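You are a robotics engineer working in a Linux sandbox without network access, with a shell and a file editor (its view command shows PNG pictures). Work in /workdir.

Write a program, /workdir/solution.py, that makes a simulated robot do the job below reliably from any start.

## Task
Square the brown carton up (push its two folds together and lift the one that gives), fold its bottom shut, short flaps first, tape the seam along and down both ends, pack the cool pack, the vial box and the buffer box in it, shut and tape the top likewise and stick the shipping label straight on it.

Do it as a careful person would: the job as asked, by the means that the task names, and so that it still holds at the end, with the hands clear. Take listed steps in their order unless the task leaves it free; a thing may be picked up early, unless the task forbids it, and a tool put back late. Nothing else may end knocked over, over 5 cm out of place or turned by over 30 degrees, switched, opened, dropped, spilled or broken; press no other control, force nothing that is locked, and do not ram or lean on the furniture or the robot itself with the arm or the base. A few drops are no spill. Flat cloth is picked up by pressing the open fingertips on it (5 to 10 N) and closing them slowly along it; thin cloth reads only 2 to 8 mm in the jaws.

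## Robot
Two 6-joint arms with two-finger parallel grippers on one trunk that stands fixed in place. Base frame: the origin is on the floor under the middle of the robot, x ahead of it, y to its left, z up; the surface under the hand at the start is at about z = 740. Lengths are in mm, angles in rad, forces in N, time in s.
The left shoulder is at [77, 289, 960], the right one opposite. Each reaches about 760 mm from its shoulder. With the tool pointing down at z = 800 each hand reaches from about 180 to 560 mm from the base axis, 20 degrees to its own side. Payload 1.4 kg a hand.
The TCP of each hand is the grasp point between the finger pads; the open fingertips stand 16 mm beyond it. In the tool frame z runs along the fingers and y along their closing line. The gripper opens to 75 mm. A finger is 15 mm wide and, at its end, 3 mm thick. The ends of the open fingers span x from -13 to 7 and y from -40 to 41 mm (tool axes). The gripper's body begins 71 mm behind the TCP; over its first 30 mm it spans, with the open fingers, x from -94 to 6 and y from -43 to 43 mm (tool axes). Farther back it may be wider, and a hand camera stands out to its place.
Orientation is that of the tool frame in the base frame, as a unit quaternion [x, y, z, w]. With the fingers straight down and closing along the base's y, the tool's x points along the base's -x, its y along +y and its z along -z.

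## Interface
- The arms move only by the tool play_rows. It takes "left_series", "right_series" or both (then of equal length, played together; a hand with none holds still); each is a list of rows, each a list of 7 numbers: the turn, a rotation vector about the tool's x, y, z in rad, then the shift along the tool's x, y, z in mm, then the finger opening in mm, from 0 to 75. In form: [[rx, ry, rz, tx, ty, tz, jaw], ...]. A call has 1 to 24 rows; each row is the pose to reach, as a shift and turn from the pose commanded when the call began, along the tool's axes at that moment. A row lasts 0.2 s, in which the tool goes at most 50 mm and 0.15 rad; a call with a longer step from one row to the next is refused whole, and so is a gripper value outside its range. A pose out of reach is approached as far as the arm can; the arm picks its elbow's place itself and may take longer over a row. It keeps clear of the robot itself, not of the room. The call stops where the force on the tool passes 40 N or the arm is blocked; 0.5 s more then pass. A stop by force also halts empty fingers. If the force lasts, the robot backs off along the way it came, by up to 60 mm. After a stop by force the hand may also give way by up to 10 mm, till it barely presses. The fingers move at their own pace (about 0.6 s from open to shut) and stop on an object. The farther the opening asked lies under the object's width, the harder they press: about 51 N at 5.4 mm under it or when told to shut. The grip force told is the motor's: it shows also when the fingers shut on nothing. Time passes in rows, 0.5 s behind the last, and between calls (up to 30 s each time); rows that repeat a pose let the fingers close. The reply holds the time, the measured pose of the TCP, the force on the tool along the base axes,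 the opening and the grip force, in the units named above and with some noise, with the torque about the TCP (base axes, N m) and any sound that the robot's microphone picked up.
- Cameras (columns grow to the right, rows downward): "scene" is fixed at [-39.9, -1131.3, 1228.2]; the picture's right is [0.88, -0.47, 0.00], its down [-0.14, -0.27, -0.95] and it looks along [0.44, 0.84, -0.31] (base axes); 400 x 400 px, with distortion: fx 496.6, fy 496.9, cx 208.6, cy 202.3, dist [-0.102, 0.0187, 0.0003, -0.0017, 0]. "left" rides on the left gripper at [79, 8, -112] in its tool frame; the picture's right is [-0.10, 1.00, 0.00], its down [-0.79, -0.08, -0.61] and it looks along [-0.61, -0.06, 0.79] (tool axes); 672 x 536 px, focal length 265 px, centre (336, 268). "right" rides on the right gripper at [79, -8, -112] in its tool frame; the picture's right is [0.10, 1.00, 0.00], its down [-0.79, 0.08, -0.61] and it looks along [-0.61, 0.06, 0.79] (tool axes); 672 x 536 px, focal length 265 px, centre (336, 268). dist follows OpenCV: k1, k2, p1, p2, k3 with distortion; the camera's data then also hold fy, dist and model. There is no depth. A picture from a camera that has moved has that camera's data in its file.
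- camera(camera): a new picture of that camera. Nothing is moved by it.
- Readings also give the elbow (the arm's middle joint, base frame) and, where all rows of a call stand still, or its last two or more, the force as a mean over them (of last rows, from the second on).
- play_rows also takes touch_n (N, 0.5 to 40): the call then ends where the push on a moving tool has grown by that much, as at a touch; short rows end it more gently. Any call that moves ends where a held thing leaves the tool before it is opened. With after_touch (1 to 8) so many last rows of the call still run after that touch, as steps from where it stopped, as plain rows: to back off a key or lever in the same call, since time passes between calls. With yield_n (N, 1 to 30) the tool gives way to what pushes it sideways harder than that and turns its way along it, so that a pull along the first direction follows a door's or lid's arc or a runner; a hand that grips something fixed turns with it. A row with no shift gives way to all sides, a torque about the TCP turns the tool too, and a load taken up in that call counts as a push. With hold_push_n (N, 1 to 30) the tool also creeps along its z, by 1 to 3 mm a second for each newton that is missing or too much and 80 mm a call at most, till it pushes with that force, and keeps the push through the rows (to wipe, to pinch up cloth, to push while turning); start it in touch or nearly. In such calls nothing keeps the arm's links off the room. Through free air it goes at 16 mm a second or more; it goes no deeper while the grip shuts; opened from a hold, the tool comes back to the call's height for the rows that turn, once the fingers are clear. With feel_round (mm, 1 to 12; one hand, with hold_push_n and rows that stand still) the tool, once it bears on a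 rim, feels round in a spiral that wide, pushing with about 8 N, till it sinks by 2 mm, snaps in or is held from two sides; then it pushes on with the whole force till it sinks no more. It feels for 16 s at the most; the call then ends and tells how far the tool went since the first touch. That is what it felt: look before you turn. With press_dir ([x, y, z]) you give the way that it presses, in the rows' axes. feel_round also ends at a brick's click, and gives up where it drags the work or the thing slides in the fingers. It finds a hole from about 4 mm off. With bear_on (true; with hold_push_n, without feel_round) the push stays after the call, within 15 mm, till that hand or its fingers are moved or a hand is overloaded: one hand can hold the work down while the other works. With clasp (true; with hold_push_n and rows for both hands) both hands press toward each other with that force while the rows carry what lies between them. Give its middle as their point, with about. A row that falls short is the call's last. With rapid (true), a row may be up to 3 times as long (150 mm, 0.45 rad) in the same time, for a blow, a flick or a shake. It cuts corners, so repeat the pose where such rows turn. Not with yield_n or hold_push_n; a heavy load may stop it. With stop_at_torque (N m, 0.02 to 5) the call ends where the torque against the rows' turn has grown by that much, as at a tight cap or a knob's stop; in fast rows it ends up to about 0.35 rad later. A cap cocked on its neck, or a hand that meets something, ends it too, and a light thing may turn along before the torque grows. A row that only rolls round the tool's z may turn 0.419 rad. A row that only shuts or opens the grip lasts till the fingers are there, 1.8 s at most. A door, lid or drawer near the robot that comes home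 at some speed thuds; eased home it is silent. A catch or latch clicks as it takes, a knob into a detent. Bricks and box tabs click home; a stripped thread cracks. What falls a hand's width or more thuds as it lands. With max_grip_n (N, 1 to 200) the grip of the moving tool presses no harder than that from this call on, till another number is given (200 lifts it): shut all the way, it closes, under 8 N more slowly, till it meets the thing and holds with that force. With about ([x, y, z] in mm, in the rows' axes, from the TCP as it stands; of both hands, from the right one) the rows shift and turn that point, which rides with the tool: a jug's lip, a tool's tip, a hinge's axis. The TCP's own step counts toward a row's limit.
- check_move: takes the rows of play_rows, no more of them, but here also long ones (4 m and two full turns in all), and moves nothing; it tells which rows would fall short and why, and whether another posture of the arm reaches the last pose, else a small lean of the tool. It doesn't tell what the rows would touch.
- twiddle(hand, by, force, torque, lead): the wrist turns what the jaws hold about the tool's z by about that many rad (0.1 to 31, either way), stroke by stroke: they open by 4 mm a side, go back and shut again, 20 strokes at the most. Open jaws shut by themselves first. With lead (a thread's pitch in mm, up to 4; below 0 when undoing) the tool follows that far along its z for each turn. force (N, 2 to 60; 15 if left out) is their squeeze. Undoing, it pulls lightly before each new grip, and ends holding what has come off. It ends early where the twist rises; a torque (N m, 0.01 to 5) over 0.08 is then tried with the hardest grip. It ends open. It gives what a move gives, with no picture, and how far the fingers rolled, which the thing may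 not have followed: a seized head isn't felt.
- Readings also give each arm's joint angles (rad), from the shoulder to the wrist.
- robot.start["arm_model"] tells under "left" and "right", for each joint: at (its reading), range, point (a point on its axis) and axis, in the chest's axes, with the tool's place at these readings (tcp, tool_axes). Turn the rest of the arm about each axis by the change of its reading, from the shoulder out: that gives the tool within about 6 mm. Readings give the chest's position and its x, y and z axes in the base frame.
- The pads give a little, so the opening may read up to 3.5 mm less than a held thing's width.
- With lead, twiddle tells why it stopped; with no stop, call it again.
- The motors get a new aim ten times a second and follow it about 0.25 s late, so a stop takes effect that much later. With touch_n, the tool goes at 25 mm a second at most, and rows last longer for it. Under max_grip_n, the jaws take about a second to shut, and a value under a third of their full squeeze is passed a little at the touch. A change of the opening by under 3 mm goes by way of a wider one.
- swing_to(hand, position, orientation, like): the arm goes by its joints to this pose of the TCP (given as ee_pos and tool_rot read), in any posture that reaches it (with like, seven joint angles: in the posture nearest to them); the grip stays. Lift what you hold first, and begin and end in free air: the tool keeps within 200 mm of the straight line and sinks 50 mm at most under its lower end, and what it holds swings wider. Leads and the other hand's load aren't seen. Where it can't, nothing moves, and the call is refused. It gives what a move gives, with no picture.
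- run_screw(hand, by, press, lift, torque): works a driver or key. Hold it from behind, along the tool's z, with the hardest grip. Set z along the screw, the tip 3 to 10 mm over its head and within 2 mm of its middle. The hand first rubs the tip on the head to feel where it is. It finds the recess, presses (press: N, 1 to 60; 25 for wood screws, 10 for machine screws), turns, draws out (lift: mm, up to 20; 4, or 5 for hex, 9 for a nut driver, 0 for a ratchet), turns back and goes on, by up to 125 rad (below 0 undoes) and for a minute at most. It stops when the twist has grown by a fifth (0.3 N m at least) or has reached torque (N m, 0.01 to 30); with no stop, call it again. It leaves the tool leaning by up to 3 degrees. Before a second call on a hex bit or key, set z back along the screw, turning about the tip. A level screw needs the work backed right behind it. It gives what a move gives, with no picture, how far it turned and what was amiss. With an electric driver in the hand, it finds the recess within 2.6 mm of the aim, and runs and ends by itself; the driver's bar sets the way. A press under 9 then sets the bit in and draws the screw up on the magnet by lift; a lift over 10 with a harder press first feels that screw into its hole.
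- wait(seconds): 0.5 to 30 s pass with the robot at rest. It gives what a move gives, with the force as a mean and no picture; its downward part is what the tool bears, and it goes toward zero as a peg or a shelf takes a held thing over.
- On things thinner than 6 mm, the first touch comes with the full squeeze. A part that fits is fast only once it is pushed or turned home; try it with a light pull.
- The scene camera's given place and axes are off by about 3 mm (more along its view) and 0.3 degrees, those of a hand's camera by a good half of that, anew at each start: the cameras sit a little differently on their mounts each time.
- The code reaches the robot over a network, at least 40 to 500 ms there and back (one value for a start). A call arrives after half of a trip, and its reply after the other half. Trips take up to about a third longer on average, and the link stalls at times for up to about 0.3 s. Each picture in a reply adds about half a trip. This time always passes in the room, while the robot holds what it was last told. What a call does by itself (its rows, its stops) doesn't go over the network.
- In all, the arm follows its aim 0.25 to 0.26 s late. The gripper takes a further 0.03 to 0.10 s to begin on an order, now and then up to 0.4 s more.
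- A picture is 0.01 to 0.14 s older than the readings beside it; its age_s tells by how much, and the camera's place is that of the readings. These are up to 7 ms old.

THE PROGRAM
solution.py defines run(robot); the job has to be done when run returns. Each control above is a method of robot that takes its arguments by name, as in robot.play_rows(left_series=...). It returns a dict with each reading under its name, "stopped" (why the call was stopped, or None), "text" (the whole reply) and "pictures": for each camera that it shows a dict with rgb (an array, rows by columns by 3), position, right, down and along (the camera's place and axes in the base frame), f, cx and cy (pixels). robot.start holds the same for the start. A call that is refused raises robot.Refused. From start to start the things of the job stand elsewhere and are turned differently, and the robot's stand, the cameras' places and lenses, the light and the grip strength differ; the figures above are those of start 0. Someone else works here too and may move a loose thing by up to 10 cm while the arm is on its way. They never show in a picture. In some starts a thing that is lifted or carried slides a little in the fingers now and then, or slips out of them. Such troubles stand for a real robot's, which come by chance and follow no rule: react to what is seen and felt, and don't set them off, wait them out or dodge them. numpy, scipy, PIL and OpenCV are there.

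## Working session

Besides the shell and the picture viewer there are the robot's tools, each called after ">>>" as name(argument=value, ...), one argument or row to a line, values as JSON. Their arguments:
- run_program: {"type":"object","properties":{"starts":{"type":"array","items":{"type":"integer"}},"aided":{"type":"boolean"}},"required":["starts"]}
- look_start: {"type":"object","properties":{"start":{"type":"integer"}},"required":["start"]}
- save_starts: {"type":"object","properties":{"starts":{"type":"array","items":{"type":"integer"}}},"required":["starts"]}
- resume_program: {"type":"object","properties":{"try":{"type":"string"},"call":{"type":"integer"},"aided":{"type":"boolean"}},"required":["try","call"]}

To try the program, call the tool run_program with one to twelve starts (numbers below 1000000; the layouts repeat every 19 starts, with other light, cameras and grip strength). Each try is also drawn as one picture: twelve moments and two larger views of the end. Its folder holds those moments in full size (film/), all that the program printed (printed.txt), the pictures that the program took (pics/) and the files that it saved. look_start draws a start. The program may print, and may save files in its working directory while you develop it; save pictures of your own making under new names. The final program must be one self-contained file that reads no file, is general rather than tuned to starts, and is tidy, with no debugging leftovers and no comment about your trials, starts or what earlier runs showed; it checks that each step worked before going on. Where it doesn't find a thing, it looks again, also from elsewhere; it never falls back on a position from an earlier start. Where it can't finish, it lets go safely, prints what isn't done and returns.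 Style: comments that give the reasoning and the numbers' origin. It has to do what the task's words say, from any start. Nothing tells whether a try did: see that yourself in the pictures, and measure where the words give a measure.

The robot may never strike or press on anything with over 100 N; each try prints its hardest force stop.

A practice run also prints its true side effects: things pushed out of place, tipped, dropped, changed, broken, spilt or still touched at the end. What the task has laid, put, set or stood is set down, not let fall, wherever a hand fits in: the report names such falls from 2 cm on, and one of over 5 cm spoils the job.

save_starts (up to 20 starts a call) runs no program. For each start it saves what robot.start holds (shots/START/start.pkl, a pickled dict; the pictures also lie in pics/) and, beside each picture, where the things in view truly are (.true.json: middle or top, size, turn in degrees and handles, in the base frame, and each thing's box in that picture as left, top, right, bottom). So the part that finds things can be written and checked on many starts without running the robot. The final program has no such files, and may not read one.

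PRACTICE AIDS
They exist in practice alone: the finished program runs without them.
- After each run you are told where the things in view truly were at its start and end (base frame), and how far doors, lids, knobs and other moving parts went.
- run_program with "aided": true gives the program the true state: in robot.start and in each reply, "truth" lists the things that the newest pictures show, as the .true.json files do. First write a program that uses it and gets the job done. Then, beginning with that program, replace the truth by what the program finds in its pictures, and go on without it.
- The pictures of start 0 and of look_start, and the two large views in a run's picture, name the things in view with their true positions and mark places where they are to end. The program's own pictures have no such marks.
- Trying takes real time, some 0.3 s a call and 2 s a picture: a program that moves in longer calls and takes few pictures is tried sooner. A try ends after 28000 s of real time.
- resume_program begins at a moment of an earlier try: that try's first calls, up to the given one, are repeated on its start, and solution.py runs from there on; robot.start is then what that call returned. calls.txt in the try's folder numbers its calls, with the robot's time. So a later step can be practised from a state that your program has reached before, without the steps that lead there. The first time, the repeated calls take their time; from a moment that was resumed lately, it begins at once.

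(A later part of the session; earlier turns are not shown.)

```bash
cd /workdir && cat src/j_tape.py src/k_packing.py src/l_label.py
```

```text
# -------------------------------------------------------------------- taping

# Grips on the gun's handle. The wrist reaches the one for taping only once the gun lies turned
# to the left, so the other one carries it to such a station and home again.
CARRY, GRIP = Pose((-76, -18, 28), DOWN), Pose((-38, -18, 28), axes(-Z, X))
GUN_JAW = 60.0
ROLLER_RADIUS = 11.5
WALL = -(LONG + BOARD + ROLLER_RADIUS)      # the roller's middle while it touches the right end wall


def gun_frame(lid, y, z):
    """The gun upright in the seam's plane, leaning 5 degrees to the right, with its roller at y, z of the lid."""
    turn = rx(rad(5)) @ np.column_stack([-Z, -Y, -X])
    return lid @ Pose(vec(0, y, z) - turn @ Gun.ROLLER, turn)


def take_gun(body, grip):
    if not any(pick(body, Gun.name, body.right, grip, GUN_JAW) for _ in range(4)):
        raise Failed('the tape gun cannot be taken')


def carry_gun(body, frame):
    take_gun(body, CARRY)
    put(body, body.right, frame, GUN_JAW)


def gauge_gun(body):
    """Measures by its hub how far the gun has slid in the fingers."""
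    right, level = body.right, Pose((0, 0, TABLE))
    view, gun = snap_view(body, right), Gun(level)
    view.pose = level @ right.grasp.inv() @ right.errors.mount()
    gun.spread[:4] = 12, 1, 0.01, 8
    if fit(gun, [view], (60, 40, 24, 16, 10, 6, 4)).support > 0.4:
        right.hold(right.thing, right.grasp @ level.inv() @ gun.frame)
    check_hold(right)


def hold_down(body):
    """Lays the left hand's fingers across the seam of the shut carton."""
    left, B = body.left, hinge_frame(body.things['carton'])
    travel(body, {left: left.eased(flap_pose(left, B, 90, 48) + (0, 60, 15))}, 0)
    body.move({left: [flap_pose(left, B, 90, off) for off in (33, 15)]}, 20)
    body.settle(left)
    body.press({left: (FLAP_POINT['left'], [(flap_pose(left, B, 90, off), -force * Z)
                                            for off, force in ((9, 0), (5, 1), (3, 4), (3, 10), (3, 16))])})


def tape_half(body):
    """With the left hand on the lid: rolls tape up the right end wall and along the seam to 30 mm
    beyond its middle, tears it off there and lays the gun down again."""
    left, right = body.both
    box = body.things['carton']
    lid, B = box.lid, hinge_frame(box)
    take_gun(body, GRIP)
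    station = right.thing.frame

    def at(y, z):
        return right.carrying(gun_frame(lid, y, z))

    def roll(rows, held=False):
        plans = {right: (right.grasp @ Gun.ROLLER, [(at(y, z), lid.R @ (0, along, up)) for y, z, along, up in rows])}
        if held:    # 24 N on the lid keep the carton from sliding or tipping under the roller's 7.5 N
            plans[left] = FLAP_POINT['left'], [(flap_pose(left, B, 90, 3), lid.R @ (0, -0.4 * row[2], -24)) for row in rows]
        body.press(plans)

    def on_top(ys):
        return [(y, ROLLER_RADIUS, 1, -8) for y in ys]

    body.move({right: [right.eased(right.meant + 40 * Z), at(-260, 40)]}, 25)
    gauge_gun(body)
    body.move({right: [at(-165, -20), at(WALL - 14, -52)]}, 25)
    body.settle(right, within=2)
    # The roller cannot climb over the edge under pressure, so it goes round that in the air.
    roll([(WALL - off, -52, force, 0) for off, force in ((8, 0), (2, 0.5), (0, 3), (0, 7), (0, 7.5))]
         + [(WALL, z, 7.5, 1.5) for z in np.r_[np.linspace(-46, -12, 6), -12]]
         + [(WALL + y, z, force, 0) for y, z, force in ((0, -12, 3), (-3, -8, 0), (-3, 6, 0), (5, 15, 0), (15, 17, 0), (21, 15, 0))]
         + [(WALL + 21, ROLLER_RADIUS, 0, -force) for force in (2, 6, 8, 8)], held=True)
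    roll(on_top(np.linspace(-98, -45, 10)))
    body.press({left: (FLAP_POINT['left'], [(flap_pose(left, B, 90, off), -force * Z)
                                            for off, force in ((3, 16), (3, 8), (3, 1), (11, 0), (28, 0))])})
    body.move({left: [left.eased(flap_pose(left, B, 90, 63) + 90 * Y)]})
    roll(on_top(np.linspace(-39, 30, 12)))
    # Lifting the gun and taking it back draws the tape over the blade.
    roll([(30, z, 0, -force) for z, force in ((ROLLER_RADIUS, 4), (12, 0), (25, 0), (45, 0))])
    body.move({right: [at(-140, 70), at(-260, 60), right.eased(right.carrying(station) + 110 * Z)]}, 25)
    put(body, right, station, GUN_JAW)


def taped_halves(box, views):
    """For the left and the right half: whether tape lies on the seam and down the end wall."""
    halves = []
    for turn in (0, np.pi):
        lid = box.lid @ Pose(R=rz(turn))
        wall = lid @ Pose((0, LONG + BOARD, 0), rx(-np.pi / 2))
        facing = [view for view in views if (lid.inv() @ view.pose.p)[1] > LONG + 40]
        halves.append((vote(views, 'tape', plane(lid, (-12, 4), (13, 105))).mean(),
                       vote(facing, 'tape', plane(wall, (-12, 8), (13, 36))).mean()))
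    return np.min(halves, axis=1) > 0.5


def align(body, place):
    """Brings the shut carton square to the robot and to its place, if it stands too far off."""
    for _ in range(4):
        frame = body.things['carton'].frame
        if abs(frame.yaw) < rad(7) and np.linalg.norm(frame.p - place) < 20:
            return
        steer(body, place, -frame.yaw, *END_WALLS)
        measure(body, body.things['carton'])
    raise Failed('the carton cannot be brought to its place')


def seal(body, place, packed):
    """Shuts and tapes the upper end. The gun reaches the right end only, so the carton is turned
    round between the halves. Over an empty carton the short flaps are bent so far that they
    stay level; over a packed one they have to be held."""
    for _ in range(9):
        box = body.things['carton']
        guesses = [box.with_flaps(flaps) for flaps in (box.x[5:], SHUT, rad((45, 45, 30, 30)))]
        box, views = measure(body, *guesses)
        shut = box.x[7:].min() > rad(75)
        left, right = taped_halves(box, views) if shut else (False, False)
        if left and right:
            return
        if right:
            steer(body, place, rad(120) - box.frame.yaw, *LONG_WALLS)
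            measure(body, body.things['carton'])
            align(body, place)
        elif shut:
            align(body, place)
            hold_down(body)
            tape_half(body)
        elif box.x[5:7].min() < rad(25):
            fold_short_flaps(body, 103 if packed else 152)
        else:
            fold_long_flaps(body, packed)
            tape_half(body)
    raise Failed('the tape does not hold')


# ------------------------------------------------------------------- packing

# For each item, in the order of packing: its place across and along the carton and the height of
# its underside; the degrees by which the wrist leans toward the robot and outward, so that the
# hand's roots pass the flaps; and the fingertips' height over the item's underside. The cool
# pack and the vial box go side by side, and the buffer box on the vial box.
BERTHS = {'cool pack': (37, -2, 7, 21, 0, 11), 'vial box': (-21, -7, 11, -9, 4, 26), 'buffer box': (-18, -2, 48, -8, 0, 16)}
ITEM_FORCE = 25     # N: ample for these weights, and it does not crush a card box
HAUL_JAW = 22.0


def item_jaw(item):
    return min(OPEN, item.width + 20)


def hand_gap(things, pose, jaw):
    return gap_to(things, placed(pose, hand_balls(jaw)))


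def item_grips(body, item, things):
    """The upright grips across an item that are in reach and free of these things, the best first."""
    options = []
    for arm, turn in itertools.product(body.both, (0, np.pi)):
        grip = Pose((0, 0, BERTHS[item.name][5] + TIP[2]), rz(turn) @ axes(-Z, X))
        pose = item.frame @ grip
        room = min(arm.room(pose), arm.room(pose + 15 * Z))
        if room > 0.06 and min(hand_gap(things, pose + up * Z, item_jaw(item)) for up in (0, 25, 60)) > 4:
            if gap_to([PLATFORM, *things], arm_balls(arm, arm.joints(pose), item_jaw(item))[4:]) > 4:
                options.append((room, arm, grip))
    return [option[1:] for option in sorted(options, key=lambda option: -option[0])]


def others(body, *names):
    return [thing for name, thing in body.things.items() if name not in names]


def haul_poses(body, item, shift):
    """The nearer hand's poses that slide an item by a shift, with both tips on its top."""
    arm = min(body.both, key=lambda arm: np.linalg.norm(item.frame.p + shift / 2 - arm_base(arm.hand)))
    places = [item.frame.p + item.size[2] * Z + t * shift for t in np.linspace(0, 1, int(np.linalg.norm(shift) / 8) + 3)]
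    farthest = max(places, key=lambda place: np.linalg.norm(place - arm_base(arm.hand)))
    facing = rz(np.arctan2(*(farthest - arm_base(arm.hand))[1::-1])) @ leaning(0, 10)
    turn = arm.eased(Pose(farthest + 30 * Z, facing), 0.2).R
    return arm, [pointing(Pose(), place, turn, vec(-3 + 9 * min(1, 4 * abs(turn[2, 0])), 0, 16)) for place in places]


def haul_way(body, ground, item, things):
    """The shortest free shift that brings an item to where a hand can grip it, or None."""
    rim = item.balls()
    allowed = min(4, gap_to(things, placed(item.frame, rim)) - 2)
    for far, turn in itertools.product(range(30, 200, 15), rad(np.arange(0, 360, 15))):
        way = rz(turn) @ X
        frames = [item.frame + step * way for step in range(0, far + 1, 15)]
        if (ground.gap(placed(frames[-1], rim)) > 5 and gap_to(things, np.vstack([placed(frame, rim) for frame in frames])) > allowed
                and all(item_grips(body, item.moved(frame), things) for frame in frames[-2:])):
            arm, poses = haul_poses(body, item, far * way)
            if all(arm.room(pose) > 0.05 and hand_gap(things, pose, HAUL_JAW) > 4 for pose in (poses[0], poses[-1])):
                return far * way
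    return None


def haul(body, ground, name):
    """Slides an item that no hand can grip to where one can. Returns whether there was a way."""
    item = body.things[name]
    shift = haul_way(body, ground, item, others(body, name))
    if shift is None:
        return False
    arm, poses = haul_poses(body, item, shift)
    slide(body, {arm: poses}, 4, 2, HAUL_JAW)
    body.things[name] = item.moved(item.frame + shift)
    refind(body, name, look_round(body, item.frame.p + shift, 280, [arm]), body.both)
    return True


def lay_in(body, arm):
    """Lowers the held item into the carton, leaning the wrist as it goes down, and lets go."""
    box, item = body.things['carton'], arm.thing
    x, y, floor, tilt, lean, _ = BERTHS[item.name]
    # The camera is to stand out to the arm's own side, over the short flap.
    spin = rz(arm.side * np.pi / 2 * np.sign(arm.grasp.R[0, 0]))

    def at(share, height):
        turn = ry(-rad(tilt * share)) @ rx(-arm.side * rad(lean * share))
        edge = item.width / 2 * abs(turn[2, 0])
        return arm.eased(arm.carrying(box.frame @ Pose((x * share, y * arm.side, height + edge), turn @ spin)), 0.12)

    travel(body, {arm: at(0, 205)})
    check_hold(arm)
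    body.move({arm: [at(0, 170), at(0, 140), at(0.2, 115)]}, 20)
    body.settle(arm)
    body.move({arm: [at(0.6, floor + 45), at(0.9, floor + 20), at(1, floor + 8), at(1, floor)]}, 8)
    out = [at(0.9, floor + 20), at(0.6, floor + 45), at(0.2, 115)], [at(0, 150), at(0, 200)]
    check_hold(arm)
    arm.hold()
    body.fingers(arm, min(OPEN, arm.width + 6), 4, max_grip_n=200)
    body.move({arm: out[0]}, 12)
    body.move({arm: out[1]}, 25)


def seen_inside(body, name, arm):
    """Looks into the carton from above for an item's colour."""
    box = body.things['carton']
    views = look(body, {arm: (box.middle.p, box.frame @ (-15, 30 * arm.side, 370))})
    height = BERTHS[name][2] + ITEMS[name][0][2]
    area = 4 * (vote(views, ITEMS[name][2], plane(box.frame + height * Z, (-SHORT, -LONG), (SHORT, LONG))) > 0.5).sum()
    return area > 250


def pack(body, ground, name):
    for _ in range(6):
        grips = item_grips(body, body.things[name], others(body, name))
        if not grips:
            if not haul(body, ground, name):
                break
            continue
        arm, grip = grips[0]
        rest(body, body.arms[OTHER[arm.hand]])
        if pick(body, name, arm, grip, item_jaw(body.things[name]), ITEM_FORCE):
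            item = arm.thing
            lay_in(body, arm)
            if seen_inside(body, name, arm):
                return
            body.things[name] = search(body, name, item.frame.p, body.both, 3)
    raise Failed(f'the {name} cannot be taken')


# ----------------------------------------------------------------- labelling

PINCH = 12.0        # how far the fingertips reach onto the label's free end, which stands out by 23 mm
LABEL_X = -35.0     # the middle of the near long flap, so that the label lies flat beside the seam


def pinch_pose(frame, place, pitch=35.0):
    """Fingers along the label and pitched down, one above it and one below."""
    return pointing(frame, place, ry(rad(pitch)) @ axes(X, Y))


def peel_poses(label):
    """Before the label, close before it, at its free end, and pulled up from there."""
    frame, back = label.frame @ Pose((PINCH - 57, 0, Label.HEIGHT)), ry(rad(35)) @ -X
    return [pinch_pose(frame, place) for place in (70 * back + 20 * Z, 35 * back, (-12, 0, 3), (0, 0, 0), (30, 0, 83), (-40, 0, 140))]


def peel(body):
    right = body.right
    for _ in range(3):
        planned = body.things['label']
        label = refind(body, 'label', look_round(body, planned.frame.p + Label.HEIGHT * Z, 230, [right]), [right])
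        if label.frame.gap(planned.frame)[0] < 15:
            break
    before, near, under, end, up, away = peel_poses(label)
    travel(body, {right: before}, 26)
    body.move({right: [near]}, 15)
    body.settle(right)
    body.move({right: [under, end]}, 8)
    body.settle(right)
    body.fingers(right, 0, 5, max_grip_n=200)
    body.move({right: [up]}, 5)
    body.move({right: [away, right.eased(Pose((*away.p[:2], TABLE + 270), away.R))]}, 15)


def stick(body):
    """Lets the hanging label's far end touch the lid and lowers the pinched end round that. The
    left hand holds it down while the right one lets go."""
    left, right = body.both
    lid = body.things['carton'].lid
    frame = lid @ Pose((LABEL_X, 0, 0), rz(np.pi / 2))

    def at(slope, up=0.0):
        """It hangs from the fingers at a slope of 48 degrees, with 101 mm between its ends."""
        return pinch_pose(frame, ry(rad(slope)) @ (-101, 0, 0) + (57, 0, up), np.interp(slope, (10, 48), (31, 35)))

    def finger(y, up=0.0):
        return pointing(lid, (LABEL_X, y, up), leaning(32))

    travel(body, {right: at(48, 70)})
    body.move({right: [at(48, 25)]}, 15)
    body.settle(right)
    body.move({right: [at(48, 8)] + [at(slope) for slope in (48, 40, 32, 24, 16, 8, 3)]}, 8)
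    travel(body, {left: finger(60, 70)}, 0)
    body.move({left: [finger(35, 20)]}, 20)
    body.settle(left)
    body.press({left: (TIP, [(finger(y, up), -force * Z) for y, up, force in (
        (35, 10, 0), (35, 3, 0), (35, 0, 2), (35, 0, 6), (35, 0, 6), (35, 0, 2), (35, 10, 0), (20, 14, 0), (5, 12, 0),
        (5, 3, 0), (5, 0, 2), (5, 0, 6), (5, 0, 6))])})
    end = right.meant
    body.move({right: [end + 4 * Z] * 2}, jaws={right: 10})
    body.move({right: [end + lid.R @ (0, -10, 5), end + lid.R @ (0, -25, 6)]}, 4)
    body.move({right: [end + lid.R @ (0, -70, 40)]}, 15)
    body.press({left: (TIP, [(finger(5, up), -force * Z) for up, force in ((0, 2), (5, 0), (20, 0), (50, 0))])})
    rest(body, right)


def smooth(body, frame):
    """Dabs the label down all over with both fingertips; rubbing would drag it."""
    left = body.left

    def at(along, across, up):
        return pointing(frame, (along, across, up), rz(-np.pi / 2) @ DOWN)

    travel(body, {left: at(35, 0, 60)}, 24)
    body.move({left: [at(35, 0, 16)]}, 20)
    body.settle(left)
    body.press({left: (TIP, [(at(along, across, up), -force * Z)
                             for along, across in ((35, 0), (35, 24), (35, -24), (0, -24), (0, 24), (-15, 0), (-35, 0), (-35, 24), (-35, -24))
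                             for up, force in ((14, 0), (4, 0), (0, 3), (0, 7), (0, 7), (0, 2), (14, 0))])})
    body.move({left: [left.meant + 50 * Z]})


def stuck_label(body):
    """The label as it lies on the lid (its frame, x to the left), or None."""
    box, views = measure(body, body.things['carton'])
    label = Label(box.lid @ Pose((LABEL_X, 0, 0), rz(np.pi / 2)))
    label.x[3] = box.lid.p[2] - TABLE - Label.HEIGHT
    label.spread[3] = 2
    return label.frame + Label.HEIGHT * Z if fit(label, views).support > 0.45 else None
```

```bash
cd /workdir && cat src/m_plan.py src/z_job.py
```

```text
# ------------------------------------------------------------- making room

# Where the carton's middle is in each stance. Both arms reach all their poses best at these
# places, and still do with them shifted by up to 20 mm.
PLACES = {stance: Pose((x, y, TABLE)) for stance, (x, y) in
          {'lying': (378, -10), 'stilts': (388, 0), 'lying shut': (398, 10), 'upright': (373, 20)}.items()}


def filled(frame, half_x, half_y, heights=(5,)):
    points = np.vstack([plane(frame + up * Z, (-half_x, -half_y), (half_x + 1, half_y + 1), 18).reshape(-1, 3) for up in heights]
                       + [Block(frame, (-half_x, -half_y, heights[0]), (half_x, half_y, heights[-1])).balls()[:, :3]])
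    return np.c_[points, np.zeros(len(points))]


def low(parts):
    """Of sets of balls, those that things on the table may meet."""
    balls = np.vstack(parts)
    return balls[balls[:, 2] - balls[:, 3] < TABLE + 110]


def squaring_zone(body, F):
    """Balls that fill the room which the walls and the hands sweep in squaring up."""
    box = Box(F, 'lying')
    hands = [(stop_pose(F, 1, shift=shift), 0) for shift in ((0, 0, 0), (0, 25, 8), (0, 80, 50))]
    hands += [(poke_pose(F, (3, -285, 1)), 0), (raise_pose(F, 1, 15, 22), 50)]
    hands += [(clasp_pose(arm, box, box, 0, 25), OPEN) for arm in body.both]
    return low([placed(pose, hand_balls(jaw)) for pose, jaw in hands]
               + [filled(F @ Pose((0, -SHORT, 0)), 127, 187), filled(F @ Pose((0, -60, 0)), 127, 175, (40, 75)),
                  filled(F @ Pose((0, LEFT_FOLD, 0), rx(rad(30))) @ Pose((0, SHORT, 0)), 127, SHORT)])


def work_zone(body):
    """Likewise for the carton, the hands and the gun in tipping, turning and taping."""
    boxes = [Box(frame, stance) for stance, frame in PLACES.items()]
    hands = [clasp_pose(arm, box, goal, share, gap) for arm in body.both for box, goal in zip(boxes, boxes[1:])
             for share, gap in ((0, 25), (0.25, 0), (0.5, 0), (0.75, 0), (1, 25))]
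    return low([placed(pose, hand_balls(OPEN)) for pose in hands]
               + [placed(gun_frame(boxes[3].lid, y, z), Gun(Pose()).balls()) for y, z in ((-139, -52), (-165, -20))]
               + [filled(PLACES[stance] @ Pose(R=rz(yaw)), SHORT + BOARD, LONG + BOARD, (5, 70))
                  for stance in ('stilts', 'upright') for yaw in rad(np.arange(0, 180, 20))]
               + [filled(PLACES['lying shut'] - 40 * X, 95, LONG + BOARD, (5, 70))])


class Plan:
    """The places for the work, as near to the best ones as the feeder, the leaflet and the
    table's edge allow, and the room that it takes up."""

    def __init__(self, body, ground):
        self.ground, fixed = ground, [body.things['label'], body.things['leaflet']]

        def freedom(zone, near_side):
            return min(gap_to(fixed, zone), ground.gap(near_side[None]), 14)

        zone = work_zone(body)
        shift = max((vec(x, y, 0) for x in range(-20, 21, 5) for y in range(-20, 21, 5)), key=lambda shift: freedom(
            zone + np.r_[shift, 0], PLACES['stilts'].p + shift - SHORT * X) - 0.2 * np.linalg.norm(shift))
        self.places = {stance: frame + shift for stance, frame in PLACES.items()}
        best = self.places['lying']
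        local = placed(best.inv(), squaring_zone(body, best))

        def merit(F):
            room = min(body.right.room(raise_pose(F, 1, 150)), body.left.room(stop_pose(F, 1, 30, (0, 130, 140))))
            return freedom(placed(F, local), F @ (-55, 0, 0)) + 100 * min(room, 0.15) - np.dot(F.gap(best), (0.04, 12))

        F = max((Pose(best.p + (x, y, 0), rz(rad(yaw))) for x in range(-75, 16, 15) for y in range(-30, 31, 10)
                 for yaw in range(-20, 11, 5)), key=merit)
        self.places['flat'] = F @ Pose((0, -SHORT, 0))
        self.zone = np.vstack([zone + np.r_[shift, 0], placed(F, local)])
        self.carton = Box(self.places['upright'], 'upright')
        self.home = self.station = None     # of the gun


def drag_way(body, plan):
    """Stops for the flat carton's middle on the way to its place that keep it off the things
    that stay; the least gap to these; and balls that fill the room that it sweeps."""
    start, goal = body.things['carton'].middle, plan.places['flat']
    fixed, rim = others(body, 'carton', *ITEMS), Block(Pose(), (-127, -187, 0), (127, 187, 12)).balls()
    allowed = [min(10, thing.gap(placed(start, rim)) - 1) for thing in fixed]

    def frames(way):
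        return [a.toward(b, t) for a, b in zip([start] + way, way) for t in np.linspace(0, 1, int(max(a.gap(b) / vec(15, 0.08))) + 2)]

    def spare(way):
        swept = np.vstack([placed(frame, rim) for frame in frames(way)])
        return min(0, min(thing.gap(swept) - gap for thing, gap in zip(fixed, allowed)))

    ways = [[goal]] + [[Pose(start.toward(goal, share).p + (x, y, 0), start.toward(goal, turn).R), goal]
                       for x, y in sorted(itertools.product((0, -25, 25, -50), (0, 40, 80)), key=np.linalg.norm)
                       for share, turn in ((1, 0), (0.5, 0), (0, 0), (0.5, 1), (1, 0.5))]
    way = ways[0] if spare(ways[0]) == 0 else max(ways, key=spare)
    return way, spare(way), np.vstack([filled(frame, 127, 187) for frame in frames(way)[::2] + [goal]])


def at_packing(body, plan, name):
    """What will stand about when it is this item's turn to be packed."""
    return others(body, 'carton', *list(BERTHS)[:list(BERTHS).index(name) + 1]) + [plan.carton]


def parking(body, plan, name, keep_out, arm, grip):
    """A frame for an item outside some room, from which it can be packed later; or None."""
    item, things = body.things[name], others(body, name)
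    ground, spots = plan.ground, plane(Pose((0, 0, TABLE)), (190, -560), (590, 560), 12).reshape(-1, 3)
    spots = spots[np.hypot(*(spots - arm_base(arm.hand))[:, :2].T) < 530]
    room = np.minimum(2 * ground.room, ground.room_among(keep_out, item.size[2] + 10))
    options = []
    for turn in map(rz, rad((0, 45, 90, 135))):
        balls = placed(Pose(R=turn), item.balls()) + np.c_[spots, np.zeros(len(spots))][:, None]
        # Between two items there has to be room for a finger as well.
        gaps = np.min([ground.gaps(balls, room)] + [thing.gaps(balls.reshape(-1, 4)).reshape(len(spots), -1) - 12 * isinstance(thing, Item)
                                                    for thing in things], axis=(0, 2))
        for spot, gap in zip(spots[gaps > 6], gaps[gaps > 6]):
            for frame in (Pose(spot, turn), Pose(spot, turn @ rz(np.pi))):
                reach = joint_room(inverse(arm.hand, frame @ grip + 20 * Z))
                if reach > 0.15:
                    options.append((min(gap, 22) + 30 * min(reach, 0.4) - 0.01 * np.linalg.norm(spot - item.frame.p), frame))
    for _, frame in sorted(options, key=lambda option: -option[0]):
        if hand_gap(things, frame @ grip, item_jaw(item)) > 6 and item_grips(body, item.moved(frame), at_packing(body, plan, name)):
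            return frame
    return None


def park(body, plan, name, keep_out):
    """Takes an item out of some room, or at least nearer to that. Returns whether it did anything."""
    item = body.things[name]
    grips = item_grips(body, item, others(body, name))
    for arm, grip in grips:
        frame = parking(body, plan, name, keep_out, arm, grip)
        if frame:
            if pick(body, name, arm, grip, item_jaw(item), ITEM_FORCE):
                put(body, arm, frame, item_jaw(item))
            return True
    return False


def gun_station(body, plan, gun):
    """A free place for the gun from which the right hand takes it for taping."""
    right = body.right
    things, rim = others(body, Gun.name), gun.balls()
    keep_out = np.vstack([plan.zone] + [placed(pose, hand_balls(26)) for pose in peel_poses(body.things['label'])[:4]])

    def merit(frame):
        balls, poses = placed(frame, rim), [frame @ grip for grip in (CARRY, GRIP)]
        room = min(right.room(pose + up * Z) for pose in poses for up in (0, 70))
        if room < 0.1:
            return -1000
        gap = min(gap_to(things, balls), gun.moved(frame).gap(keep_out), plan.ground.gap(balls) + 10,
                  *(hand_gap(things, pose, GUN_JAW) for pose in poses))
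        return min(gap, 25) + 60 * min(room, 0.3) - 0.02 * np.linalg.norm(frame @ Gun.HUB - (420, -410, TABLE)) - 5 * abs(frame.yaw - rad(70))

    frame = max((Pose(vec(x, y, TABLE) - rz(yaw) @ Gun.HUB * (1, 1, 0), rz(yaw)) for x in range(300, 481, 20)
                 for y in range(-560, -359, 25) for yaw in rad((55, 70, 85, 100))), key=merit)
    if merit(frame) < 0:
        raise Failed('there is no room for the tape gun')
    return frame


def station_gun(body, plan):
    """Carries the gun to its station unless it lies there. Its home is where it is first taken from."""
    if plan.station is None or max(body.things[Gun.name].frame.gap(plan.station) / vec(25, 0.2)) > 1:
        take_gun(body, CARRY)
        gun = body.right.thing
        plan.home = plan.home or gun.frame
        plan.station = gun_station(body, plan, gun)
        put(body, body.right, plan.station, GUN_JAW)


def review(body):
    """Looks the table over and measures the loose things anew."""
    views = [view for y in (260, -40, -380) for view in look_round(body, vec(420, y, TABLE), 330, body.both)]
    for name in ('carton', Gun.name, 'label', *ITEMS):
        refind(body, name, nearest(views, body.things[name].frame.p, 4), body.both)


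def packable(body, plan, name):
    item, things = body.things[name], at_packing(body, plan, name)
    return bool(item_grips(body, item, things)) or haul_way(body, plan.ground, item, things) is not None


def clear_one(body, plan, keep_out, for_packing):
    """Moves one item that lies in some room or, with for_packing, could not be packed from where
    it lies. Returns whether there was any."""
    names = [name for name in ITEMS if body.things[name].gap(keep_out) < 4 or for_packing and not packable(body, plan, name)]
    if not names:
        return False
    if not (any(park(body, plan, name, np.vstack([keep_out, plan.zone])) for name in names)
            or any(haul(body, plan.ground, name) for name in names if not item_grips(body, body.things[name], others(body, name)))
            or not for_packing and any(park(body, plan, name, keep_out) for name in names)):
        raise Failed('there is no room to put the items aside')
    return True


def make_room(body, plan):
    """Slides the flat carton to its place and puts everything else out of the work's way."""
    reviewed = False
    for _ in range(30):
        flat = body.things['carton']
        if max(flat.middle.gap(plan.places['flat']) / vec(13, rad(6))) > 1:
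            way, spare, swept = drag_way(body, plan)
            if spare < -6 and plan.station is None:
                station_gun(body, plan)
            elif not clear_one(body, plan, swept, False):
                drag(body, way[0])
                refind(body, 'carton', look_round(body, body.things['carton'].middle.p, 330, body.both), body.both)
        elif plan.station is None:
            station_gun(body, plan)
        elif not clear_one(body, plan, plan.zone, True):
            if reviewed:
                return
            review(body)
            reviewed = True
    raise Failed('the table cannot be cleared')


# ------------------------------------------------------------------- the job

def survey(body):
    """Looks the table over with both hands, learns the arms' errors from that, and finds the things."""
    body.things = dict(UNSEEN)
    body.anchor()
    rest(body, body.left)
    views = []
    for arm in (body.right, body.left):
        for pose in survey_poses(body, arm):
            travel(body, {arm: pose}, OPEN)
            views.append(snap_view(body, arm))
        rest(body, arm)
    pairs = match_spots(views)
    if calibrate(body, views, pairs) > 1.5:
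        raise Failed('the pictures do not agree')
    for arm in body.both:
        balance(arm, views)
    found = {name: find(name, views) for name in ('carton', Gun.name, 'label', *ITEMS)}
    calibrate(body, views, pairs, [thing for name, thing in found.items() if thing and name not in ITEMS], (3, 2, 1.5, 1, 1, 1))
    for name, thing in found.items():
        if thing is None:
            found[name] = search(body, name, vec(430, 0, TABLE), body.both)
        elif name in ITEMS:
            fit(thing, nearest(views, thing.frame.p, 5), (5, 4, 3))
    ground = Ground(views, found.values())
    body.things = dict(found, leaflet=find_leaflet(views, pairs) or UNSEEN['leaflet'])
    return Plan(body, ground)


def square_up(body, plan):
    if isinstance(body.things['carton'], Flat):
        make_room(body, plan)
        F = body.things['carton'].frame
        stop = push_folds_together(body, F)
        body.things['carton'] = Box(F, 'lying')
        raise_walls(body, F, 1, stop, 15, 150)
    # A crease springs back by about 60 degrees; what is left over is bent out the other way.
    for _ in range(3):
        box = body.things['carton']
        box, _ = measure(body, *[box.skewed(rad(skew)) for skew in (0, -25, 25, -55)])
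        if abs(box.x[4]) < rad(6):
            return
        bend_again(body, box, 150)
    raise Failed('the carton does not stay square')


def tip_till(body, plan, stance):
    for _ in range(6):
        box = body.things['carton']
        if box.stance == stance:
            return
        goal = Box(plan.places[NEXT_STANCE[box.stance]], NEXT_STANCE[box.stance])
        if min(clasp_swing(arm, box, goal)[0] for arm in body.both) < 0.08:
            goal = box.moved(plan.places[box.stance])       # first to where the wrists can make the turn
        clasp(body, goal)
        measure(body, goal, box)
    raise Failed('the carton cannot be tipped')


def seal_bottom(body, plan):
    tip_till(body, plan, 'stilts')
    station_gun(body, plan)
    seal(body, plan.places['stilts'].p, packed=False)


def turn_over(body, plan):
    measure(body, body.things['carton'])
    tip_till(body, plan, 'upright')


def pack_items(body, plan):
    for name in BERTHS:
        if name in body.things:
            measure(body, body.things['carton'])
            pack(body, plan.ground, name)


def seal_top(body, plan):
    station_gun(body, plan)
    seal(body, plan.places['upright'].p, packed=True)


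def label_carton(body, plan):
    frame = stuck_label(body)
    if frame is None:
        align(body, plan.places['upright'].p)
        rest(body, body.left)
        peel(body)
        stick(body)
        frame = stuck_label(body)
    if frame is None:
        raise Failed('the label is not on the lid')
    smooth(body, frame)


def return_gun(body, plan):
    for _ in range(3):
        gun = refind(body, Gun.name, look_round(body, body.things[Gun.name].frame.p, 300, [body.right]), [body.right])
        if max(gun.frame.gap(plan.home or gun.frame) / vec(20, rad(10))) < 1:
            return
        carry_gun(body, plan.home)
    raise Failed('the tape gun is not back in its place')


STEPS = [('squaring the carton up', square_up), ('shutting and taping its bottom', seal_bottom),
         ('turning it over', turn_over), ('packing the three items', pack_items),
         ('shutting and taping its top', seal_top), ('sticking the label on', label_carton)]


def attempt(body, step, *arguments):
    """Tries a step up to three times, getting the hands clear in between. Returns whether it
    worked, and its result."""
    for _ in range(3):
        try:
            return True, step(body, *arguments)
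        except (Failed, body.robot.Refused) as why:
            print('Trouble:', why)
        try:
            let_go(body)
        except (Failed, body.robot.Refused) as why:
            print('Trouble in getting clear:', why)
    return False, None


def run(robot):
    body = Body(robot)
    left_over = [name for name, _ in STEPS]
    surveyed, plan = attempt(body, survey)
    if surveyed:
        for name, step in STEPS:
            if not attempt(body, step, plan)[0]:
                break
            left_over.remove(name)
        if not attempt(body, return_gun, plan)[0]:
            left_over.append('putting the tape gun back')
    attempt(body, let_go)
    print('Not done: ' + '; '.join(left_over) if left_over else 'The carton is packed, taped and labelled.')
```

>>> run_program(
  starts=[7,3,6,11],
  aided=true,
)

```text
start 7: the program ran to its end; ended at 400 s after 229 calls; force stops 1, the hardest at 42 N; side effects: none; picture: runs/071_start7/film.png
truly, at the start (base frame, mm): brown carton middle [415.0, 75.0, 742.0], turned -90.0 degrees; cool pack middle [554.0, 380.0, 752.0], turned 157.0 degrees; brown carton inside top [370.0, 75.0, 818.0], turned -90.0 degrees; vial box middle [370.0, 260.0, 760.0], turned -2.0 degrees; buffer box middle [502.0, 255.0, 758.0], turned -47.0 degrees; shipping label middle [600.0, -225.0, 815.0], turned -90.0 degrees; brown carton back bottom flap middle [326.0, -75.0, 751.0], turned to 0.0 degrees (shut 90.0, open 0.0); brown carton left bottom flap middle [330.0, 110.0, 748.0], turned to 0.0 degrees (shut 90.0, open 0.0); brown carton back wall middle [415.0, -75.0, 751.0], turned to 178.0 degrees (shut 90.0, open 0.0); brown carton front bottom flap middle [326.0, 75.0, 742.0], turned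 to 0.0 degrees (shut 90.0, open 0.0); brown carton left wall middle [415.0, 110.0, 748.0], turned to 2.0 degrees (shut 90.0, open 0.0); brown carton back top flap middle [504.0, -75.0, 751.0], turned to 0.0 degrees (shut 90.0, open 0.0); brown carton left top flap middle [500.0, 110.0, 748.0], turned to 0.0 degrees (shut 90.0, open 0.0); brown carton front top flap middle [504.0, 75.0, 742.0], turned to 0.0 degrees (shut 90.0, open 0.0); red tape gun middle [439.0, -351.0, 769.0], turned 10.0 degrees; label feeder middle [626.0, -225.0, 777.0], turned -90.0 degrees
truly, at the end (base frame, mm): brown carton middle [381.0, -5.0, 742.0], turned -89.0 degrees; cool pack middle [554.0, 380.0, 752.0], turned 157.0 degrees; brown carton inside top [337.0, -5.0, 818.0], turned -89.0 degrees; vial box middle [335.0, 303.0, 760.0], turned 46.0 degrees; buffer box middle [502.0, 255.0, 758.0], turned -47.0 degrees; shipping label middle [600.0, -225.0, 815.0], turned -90.0 degrees; red tape gun middle [442.0, -352.0, 769.0], turned 10.0 degrees; brown carton right bottom flap middle [299.0, -191.0, 744.0], turned to 0.0 degrees (shut 90.0, open 0.0); brown carton right wall middle [384.0, -190.0, 744.0], turned to 2.0 degrees (shut 90.0, open 0.0); brown carton back bottom flap middle [295.0, -156.0, 751.0], turned to 0.0 degrees (shut 90.0, open 0.0); brown carton back wall middle [384.0, -154.0, 751.0], turned to 178.0 degrees (shut 90.0, open 0.0); brown carton right top flap middle [469.0, -188.0, 744.0], turned to -0.0 degrees (shut 90.0, open 0.0); brown carton back top flap middle [473.0, -153.0, 751.0], turned to 0.0 degrees (shut 90.0, open 0.0); rotor bucket middle [575.0, -650.0, 784.0], turned -95.0 degrees; label feeder middle [626.0, -225.0, 777.0], turned -90.0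 degrees
truly, parts that move: brown carton back bottom flap turns from 90 (shut) to 0 (open) degrees: 0 at the start, 0 to 0 on the way, 0 at the end; brown carton left bottom flap turns from 90 (shut) to 0 (open) degrees: 0 at the start, 0 to 0 on the way, 0 at the end; brown carton back wall turns from 90 (shut) to 0 (open) degrees: 178 at the start, 178 to 178 on the way, 178 at the end; brown carton front bottom flap turns from 90 (shut) to 0 (open) degrees: 0 at the start, 0 to 0.1 on the way, 0.1 at the end; brown carton left wall turns from 90 (shut) to 0 (open) degrees: 2 at the start, 2 to 2 on the way, 2 at the end; brown carton back top flap turns from 90 (shut) to 0 (open) degrees: 0 at the start, 0 to 0 on the way, 0 at the end; brown carton left top flap turns from 90 (shut) to 0 (open) degrees: 0 at the start, 0 to 0 on the way, 0 at the end; brown carton front top flap turns from 90 (shut) to 0 (open) degrees: 0 at the start, 0 to 0 on the way, 0 at the end
Trouble: the move was stopped: right hand out of reach, approached as far as the arm can
Trouble: the move was stopped: left hand out of reach, approached as far as the arm can
Trouble: the move was stopped: left hand out of reach, approached as far as the arm can
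Trouble: the move was stopped: stopped in row 1 (right hand): the force on the tool passed its limit at 42 N (the readings are from after the stop); the commanded pose is now the measured one
Not done: squaring the carton up; shutting and taping its bottom; turning it over; packing the three items; shutting and taping its top; sticking the label on

start 3: the program ran to its end; ended at 313 s after 178 calls; force stops 0; side effects: none; picture: runs/071_start3/film.png
truly, at the start (base frame, mm): brown carton middle [415.0, -25.0, 742.0], turned -90.0 degrees; cool pack middle [505.0, 304.0, 752.0], turned -60.0 degrees; brown carton inside top [370.0, -25.0, 818.0], turned -90.0 degrees; vial box middle [415.0, 123.0, 760.0], turned 2.0 degrees; buffer box middle [621.0, 170.0, 758.0], turned -95.0 degrees; shipping label middle [600.0, -325.0, 815.0], turned -90.0 degrees; brown carton back bottom flap middle [326.0, -175.0, 751.0], turned to 0.0 degrees (shut 90.0, open 0.0); brown carton front bottom flap middle [326.0, -25.0, 742.0], turned to 0.0 degrees (shut 90.0, open 0.0); brown carton back wall middle [415.0, -175.0, 751.0], turned to 178.0 degrees (shut 90.0, open 0.0); brown carton left bottom flap middle [330.0, 10.0, 748.0], turned to 0.0 degrees (shut 90.0, open 0.0); brown carton left wall middle [415.0, 10.0, 748.0], turned to 2.0 degrees (shut 90.0, open 0.0); brown carton back top flap middle [504.0, -175.0, 751.0], turned to 0.0 degrees (shut 90.0, open 0.0); brown carton front top flap middle [504.0, -25.0, 742.0], turned to 0.0 degrees (shut 90.0, open 0.0); brown carton left top flap middle [500.0, 10.0, 748.0], turned to 0.0 degrees (shut 90.0, open 0.0); red tape gun middle [439.0, -451.0, 769.0], turned 10.0 degrees; label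 feeder middle [626.0, -325.0, 777.0], turned -90.0 degrees
truly, at the end (base frame, mm): brown carton middle [385.0, -9.0, 742.0], turned -88.0 degrees; cool pack middle [505.0, 304.0, 752.0], turned -60.0 degrees; brown carton inside top [341.0, -11.0, 818.0], turned -88.0 degrees; vial box middle [307.0, 253.0, 760.0], turned 89.0 degrees; buffer box middle [621.0, 170.0, 758.0], turned -95.0 degrees; shipping label middle [600.0, -325.0, 815.0], turned -90.0 degrees; red tape gun middle [441.0, -445.0, 769.0], turned 11.0 degrees; brown carton right bottom flap middle [306.0, -197.0, 744.0], turned to 0.0 degrees (shut 90.0, open 0.0); brown carton right wall middle [391.0, -194.0, 744.0], turned to 2.0 degrees (shut 90.0, open 0.0); brown carton back bottom flap middle [301.0, -162.0, 751.0], turned to 0.0 degrees (shut 90.0, open 0.0); brown carton back wall middle [390.0, -159.0, 751.0], turned to 178.0 degrees (shut 90.0, open 0.0); brown carton right top flap middle [476.0, -191.0, 744.0], turned to 0.0 degrees (shut 90.0, open 0.0); label feeder middle [626.0, -325.0, 777.0], turned -90.0 degrees; brown carton back top flap middle [479.0, -156.0, 751.0], turned to 0.0 degrees (shut 90.0, open 0.0)
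truly, parts that move: brown carton back bottom flap turns from 90 (shut) to 0 (open) degrees: 0 at the start, 0 to 0 on the way, 0 at the end; brown carton front bottom flap turns from 90 (shut) to 0 (open) degrees: 0 at the start, 0 to 0.1 on the way, 0.1 at the end; brown carton back wall turns from 90 (shut) to 0 (open) degrees: 178 at the start, 178 to 178 on the way, 178 at the end; brown carton left bottom flap turns from 90 (shut) to 0 (open) degrees: 0 at the start, 0 to 0 on the way, 0 at the end; brown carton left wall turns from 90 (shut) to 0 (open) degrees: 2 at the start, 2 to 2 on the way, 2 at the end; brown carton back top flap turns from 90 (shut) to 0 (open) degrees: 0 at the start, 0 to 0 on the way, 0 at the end; brown carton front top flap turns from 90 (shut) to 0 (open) degrees: 0 at the start, 0 to 0 on the way, 0 at the end; brown carton left top flap turns from 90 (shut) to 0 (open) degrees: 0 at the start, 0 to 0 on the way, 0 at the end
Trouble: the move was stopped: right hand out of reach, approached as far as the arm can
Trouble: the move was stopped: right hand out of reach, approached as far as the arm can
Trouble: the move was stopped: right hand out of reach, approached as far as the arm can
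Not done: squaring the carton up; shutting and taping its bottom; turning it over; packing the three items; shutting and taping its top; sticking the label on

start 6: the program ran to its end; ended at 264 s after 146 calls; force stops 0; side effects: none; picture: runs/071_start6/film.png
truly, at the start (base frame, mm): brown carton middle [365.0, -142.0, 742.0], turned -105.0 degrees; cool pack middle [276.0, 215.0, 752.0], turned 59.0 degrees; brown carton inside top [321.0, -131.0, 818.0], turned -105.0 degrees; vial box middle [282.0, 71.0, 760.0], turned 60.0 degrees; buffer box middle [427.0, 134.0, 758.0], turned 61.0 degrees; shipping label middle [538.0, -436.0, 815.0], turned -101.0 degrees; brown carton back wall middle [327.0, -288.0, 751.0], turned to 178.0 degrees (shut 90.0, open 0.0); brown carton back bottom flap middle [241.0, -265.0, 751.0], turned to 0.0 degrees (shut 90.0, open 0.0); brown carton left wall middle [373.0, -108.0, 748.0], turned to 2.0 degrees (shut 90.0, open 0.0); brown carton front bottom flap middle [279.0, -120.0, 742.0], turned to 0.0 degrees (shut 90.0, open 0.0); brown carton back top flap middle [413.0, -310.0, 751.0], turned to 0.0 degrees (shut 90.0, open 0.0); brown carton left bottom flap middle [291.0, -87.0, 748.0], turned to 0.0 degrees (shut 90.0, open 0.0); brown carton front top flap middle [451.0, -165.0, 742.0], turned to 0.0 degrees (shut 90.0, open 0.0); brown carton left top flap middle [456.0, -130.0, 748.0], turned to 0.0 degrees (shut 90.0, open 0.0); leaflet middle [640.0, -85.0, 873.0], turned -98.0 degrees; red tape gun middle [337.0, -520.0, 769.0], turned 0.0 degrees
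truly, at the end (base frame, mm): brown carton middle [365.0, -142.0, 742.0], turned -105.0 degrees; cool pack middle [276.0, 215.0, 752.0], turned 59.0 degrees; brown carton inside top [321.0, -131.0, 818.0], turned -105.0 degrees; vial box middle [280.0, 75.0, 760.0], turned 59.0 degrees; buffer box middle [427.0, 134.0, 758.0], turned 61.0 degrees; shipping label middle [538.0, -436.0, 815.0], turned -101.0 degrees; red tape gun middle [337.0, -520.0, 769.0], turned 0.0 degrees; brown carton right top flap middle [400.0, -343.0, 744.0], turned to -0.0 degrees (shut 90.0, open 0.0); brown carton back wall middle [327.0, -288.0, 751.0], turned to 178.0 degrees (shut 90.0, open 0.0); brown carton back top flap middle [413.0, -310.0, 751.0], turned to 0.0 degrees (shut 90.0, open 0.0); brown carton back bottom flap middle [241.0, -265.0, 751.0], turned to 0.0 degrees (shut 90.0, open 0.0); label feeder middle [563.0, -441.0, 777.0], turned -101.0 degrees; brown carton front top flap middle [451.0, -165.0, 742.0], turned to 0.0 degrees (shut 90.0, open 0.0); brown carton front bottom flap middle [279.0, -120.0, 742.0], turned to 0.0 degrees (shut 90.0, open 0.0); brown carton left wall middle [373.0, -108.0, 748.0], turned to 2.0 degrees (shut 90.0, open 0.0); brown carton left top flap middle [456.0, -130.0, 748.0], turned to 0.0 degrees (shut 90.0, open 0.0)
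truly, parts that move: brown carton back wall turns from 90 (shut) to 0 (open) degrees: 178 at the start, 178 to 178 on the way, 178 at the end; brown carton back bottom flap turns from 90 (shut) to 0 (open) degrees: 0 at the start, 0 to 0 on the way, 0 at the end; brown carton left wall turns from 90 (shut) to 0 (open) degrees: 2 at the start, 2 to 2 on the way, 2 at the end; brown carton front bottom flap turns from 90 (shut) to 0 (open) degrees: 0 at the start, 0 to 0 on the way, 0 at the end; brown carton back top flap turns from 90 (shut) to 0 (open) degrees: 0 at the start, 0 to 0 on the way, 0 at the end; brown carton left bottom flap turns from 90 (shut) to 0 (open) degrees: 0 at the start, 0 to 0 on the way, 0 at the end; brown carton front top flap turns from 90 (shut) to 0 (open) degrees: 0 at the start, 0 to 0 on the way, 0 at the end; brown carton left top flap turns from 90 (shut) to 0 (open) degrees: 0 at the start, 0 to 0 on the way, 0 at the end
Trouble: the move was stopped: left hand out of reach, approached as far as the arm can
Trouble: the move was stopped: left hand out of reach, approached as far as the arm can
Trouble: the move was stopped: left hand out of reach, approached as far as the arm can
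Not done: squaring the carton up; shutting and taping its bottom; turning it over; packing the three items; shutting and taping its top; sticking the label on

start 11: the program ran to its end; ended at 373 s after 205 calls; force stops 0; side effects: none; picture: runs/071_start11/film.png
truly, at the start (base frame, mm): brown carton middle [326.0, 18.0, 742.0], turned -90.0 degrees; cool pack middle [325.0, 331.0, 752.0], turned 95.0 degrees; brown carton inside top [282.0, 18.0, 818.0], turned -90.0 degrees; vial box middle [238.0, 208.0, 760.0], turned -103.0 degrees; buffer box middle [509.0, -86.0, 758.0], turned -110.0 degrees; shipping label middle [546.0, -297.0, 815.0], turned -112.0 degrees; brown carton back wall middle [326.0, -131.0, 751.0], turned to 178.0 degrees (shut 90.0, open 0.0); brown carton back bottom flap middle [238.0, -132.0, 751.0], turned to 0.0 degrees (shut 90.0, open 0.0); brown carton left wall middle [326.0, 54.0, 748.0], turned to 2.0 degrees (shut 90.0, open 0.0); brown carton left bottom flap middle [241.0, 53.0, 748.0], turned to 0.0 degrees (shut 90.0, open 0.0); brown carton back top flap middle [415.0, -131.0, 751.0], turned to 0.0 degrees (shut 90.0, open 0.0); brown carton left top flap middle [411.0, 54.0, 748.0], turned to 0.0 degrees (shut 90.0, open 0.0); brown carton front bottom flap middle [237.0, 18.0, 742.0], turned to 0.0 degrees (shut 90.0, open 0.0); brown carton front top flap middle [415.0, 18.0, 742.0], turned to 0.0 degrees (shut 90.0, open 0.0); red tape gun middle [339.0, -401.0, 769.0], turned 5.0 degrees; label feeder middle [570.0, -307.0, 777.0], turned -112.0 degrees
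truly, at the end (base frame, mm): brown carton middle [358.0, -8.0, 742.0], turned -90.0 degrees; cool pack middle [325.0, 331.0, 752.0], turned 95.0 degrees; brown carton inside top [314.0, -8.0, 818.0], turned -90.0 degrees; vial box middle [238.0, 208.0, 760.0], turned -103.0 degrees; buffer box middle [258.0, -321.0, 758.0], turned 179.0 degrees; shipping label middle [546.0, -297.0, 815.0], turned -112.0 degrees; red tape gun middle [340.0, -400.0, 769.0], turned 4.0 degrees; brown carton right wall middle [358.0, -193.0, 744.0], turned to 2.0 degrees (shut 90.0, open 0.0); label feeder middle [570.0, -307.0, 777.0], turned -112.0 degrees; brown carton right top flap middle [443.0, -193.0, 744.0], turned to -0.0 degrees (shut 90.0, open 0.0); brown carton back wall middle [358.0, -158.0, 751.0], turned to 178.0 degrees (shut 90.0, open 0.0); brown carton back bottom flap middle [269.0, -157.0, 751.0], turned to 0.0 degrees (shut 90.0, open 0.0); brown carton back top flap middle [447.0, -158.0, 751.0], turned to 0.0 degrees (shut 90.0, open 0.0); rotor bucket middle [475.0, -700.0, 784.0], turned -95.0 degrees
truly, parts that move: brown carton back wall turns from 90 (shut) to 0 (open) degrees: 178 at the start, 178 to 178 on the way, 178 at the end; brown carton back bottom flap turns from 90 (shut) to 0 (open) degrees: 0 at the start, 0 to 0 on the way, 0 at the end; brown carton left wall turns from 90 (shut) to 0 (open) degrees: 2 at the start, 2 to 2 on the way, 2 at the end; brown carton left bottom flap turns from 90 (shut) to 0 (open) degrees: 0 at the start, 0 to 0 on the way, 0 at the end; brown carton back top flap turns from 90 (shut) to 0 (open) degrees: 0 at the start, 0 to 0 on the way, 0 at the end; brown carton left top flap turns from 90 (shut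) to 0 (open) degrees: 0 at the start, 0 to 0 on the way, 0 at the end; brown carton front bottom flap turns from 90 (shut) to 0 (open) degrees: 0 at the start, 0 to 0.1 on the way, 0.1 at the end; brown carton front top flap turns from 90 (shut) to 0 (open) degrees: 0 at the start, 0 to 0 on the way, 0 at the end
Trouble: the move was stopped: left hand out of reach, approached as far as the arm can
Trouble: the move was stopped: left hand out of reach, approached as far as the arm can
Trouble: the move was stopped: left hand out of reach, approached as far as the arm can
Not done: squaring the carton up; shutting and taping its bottom; turning it over; packing the three items; shutting and taping its top; sticking the label on
```

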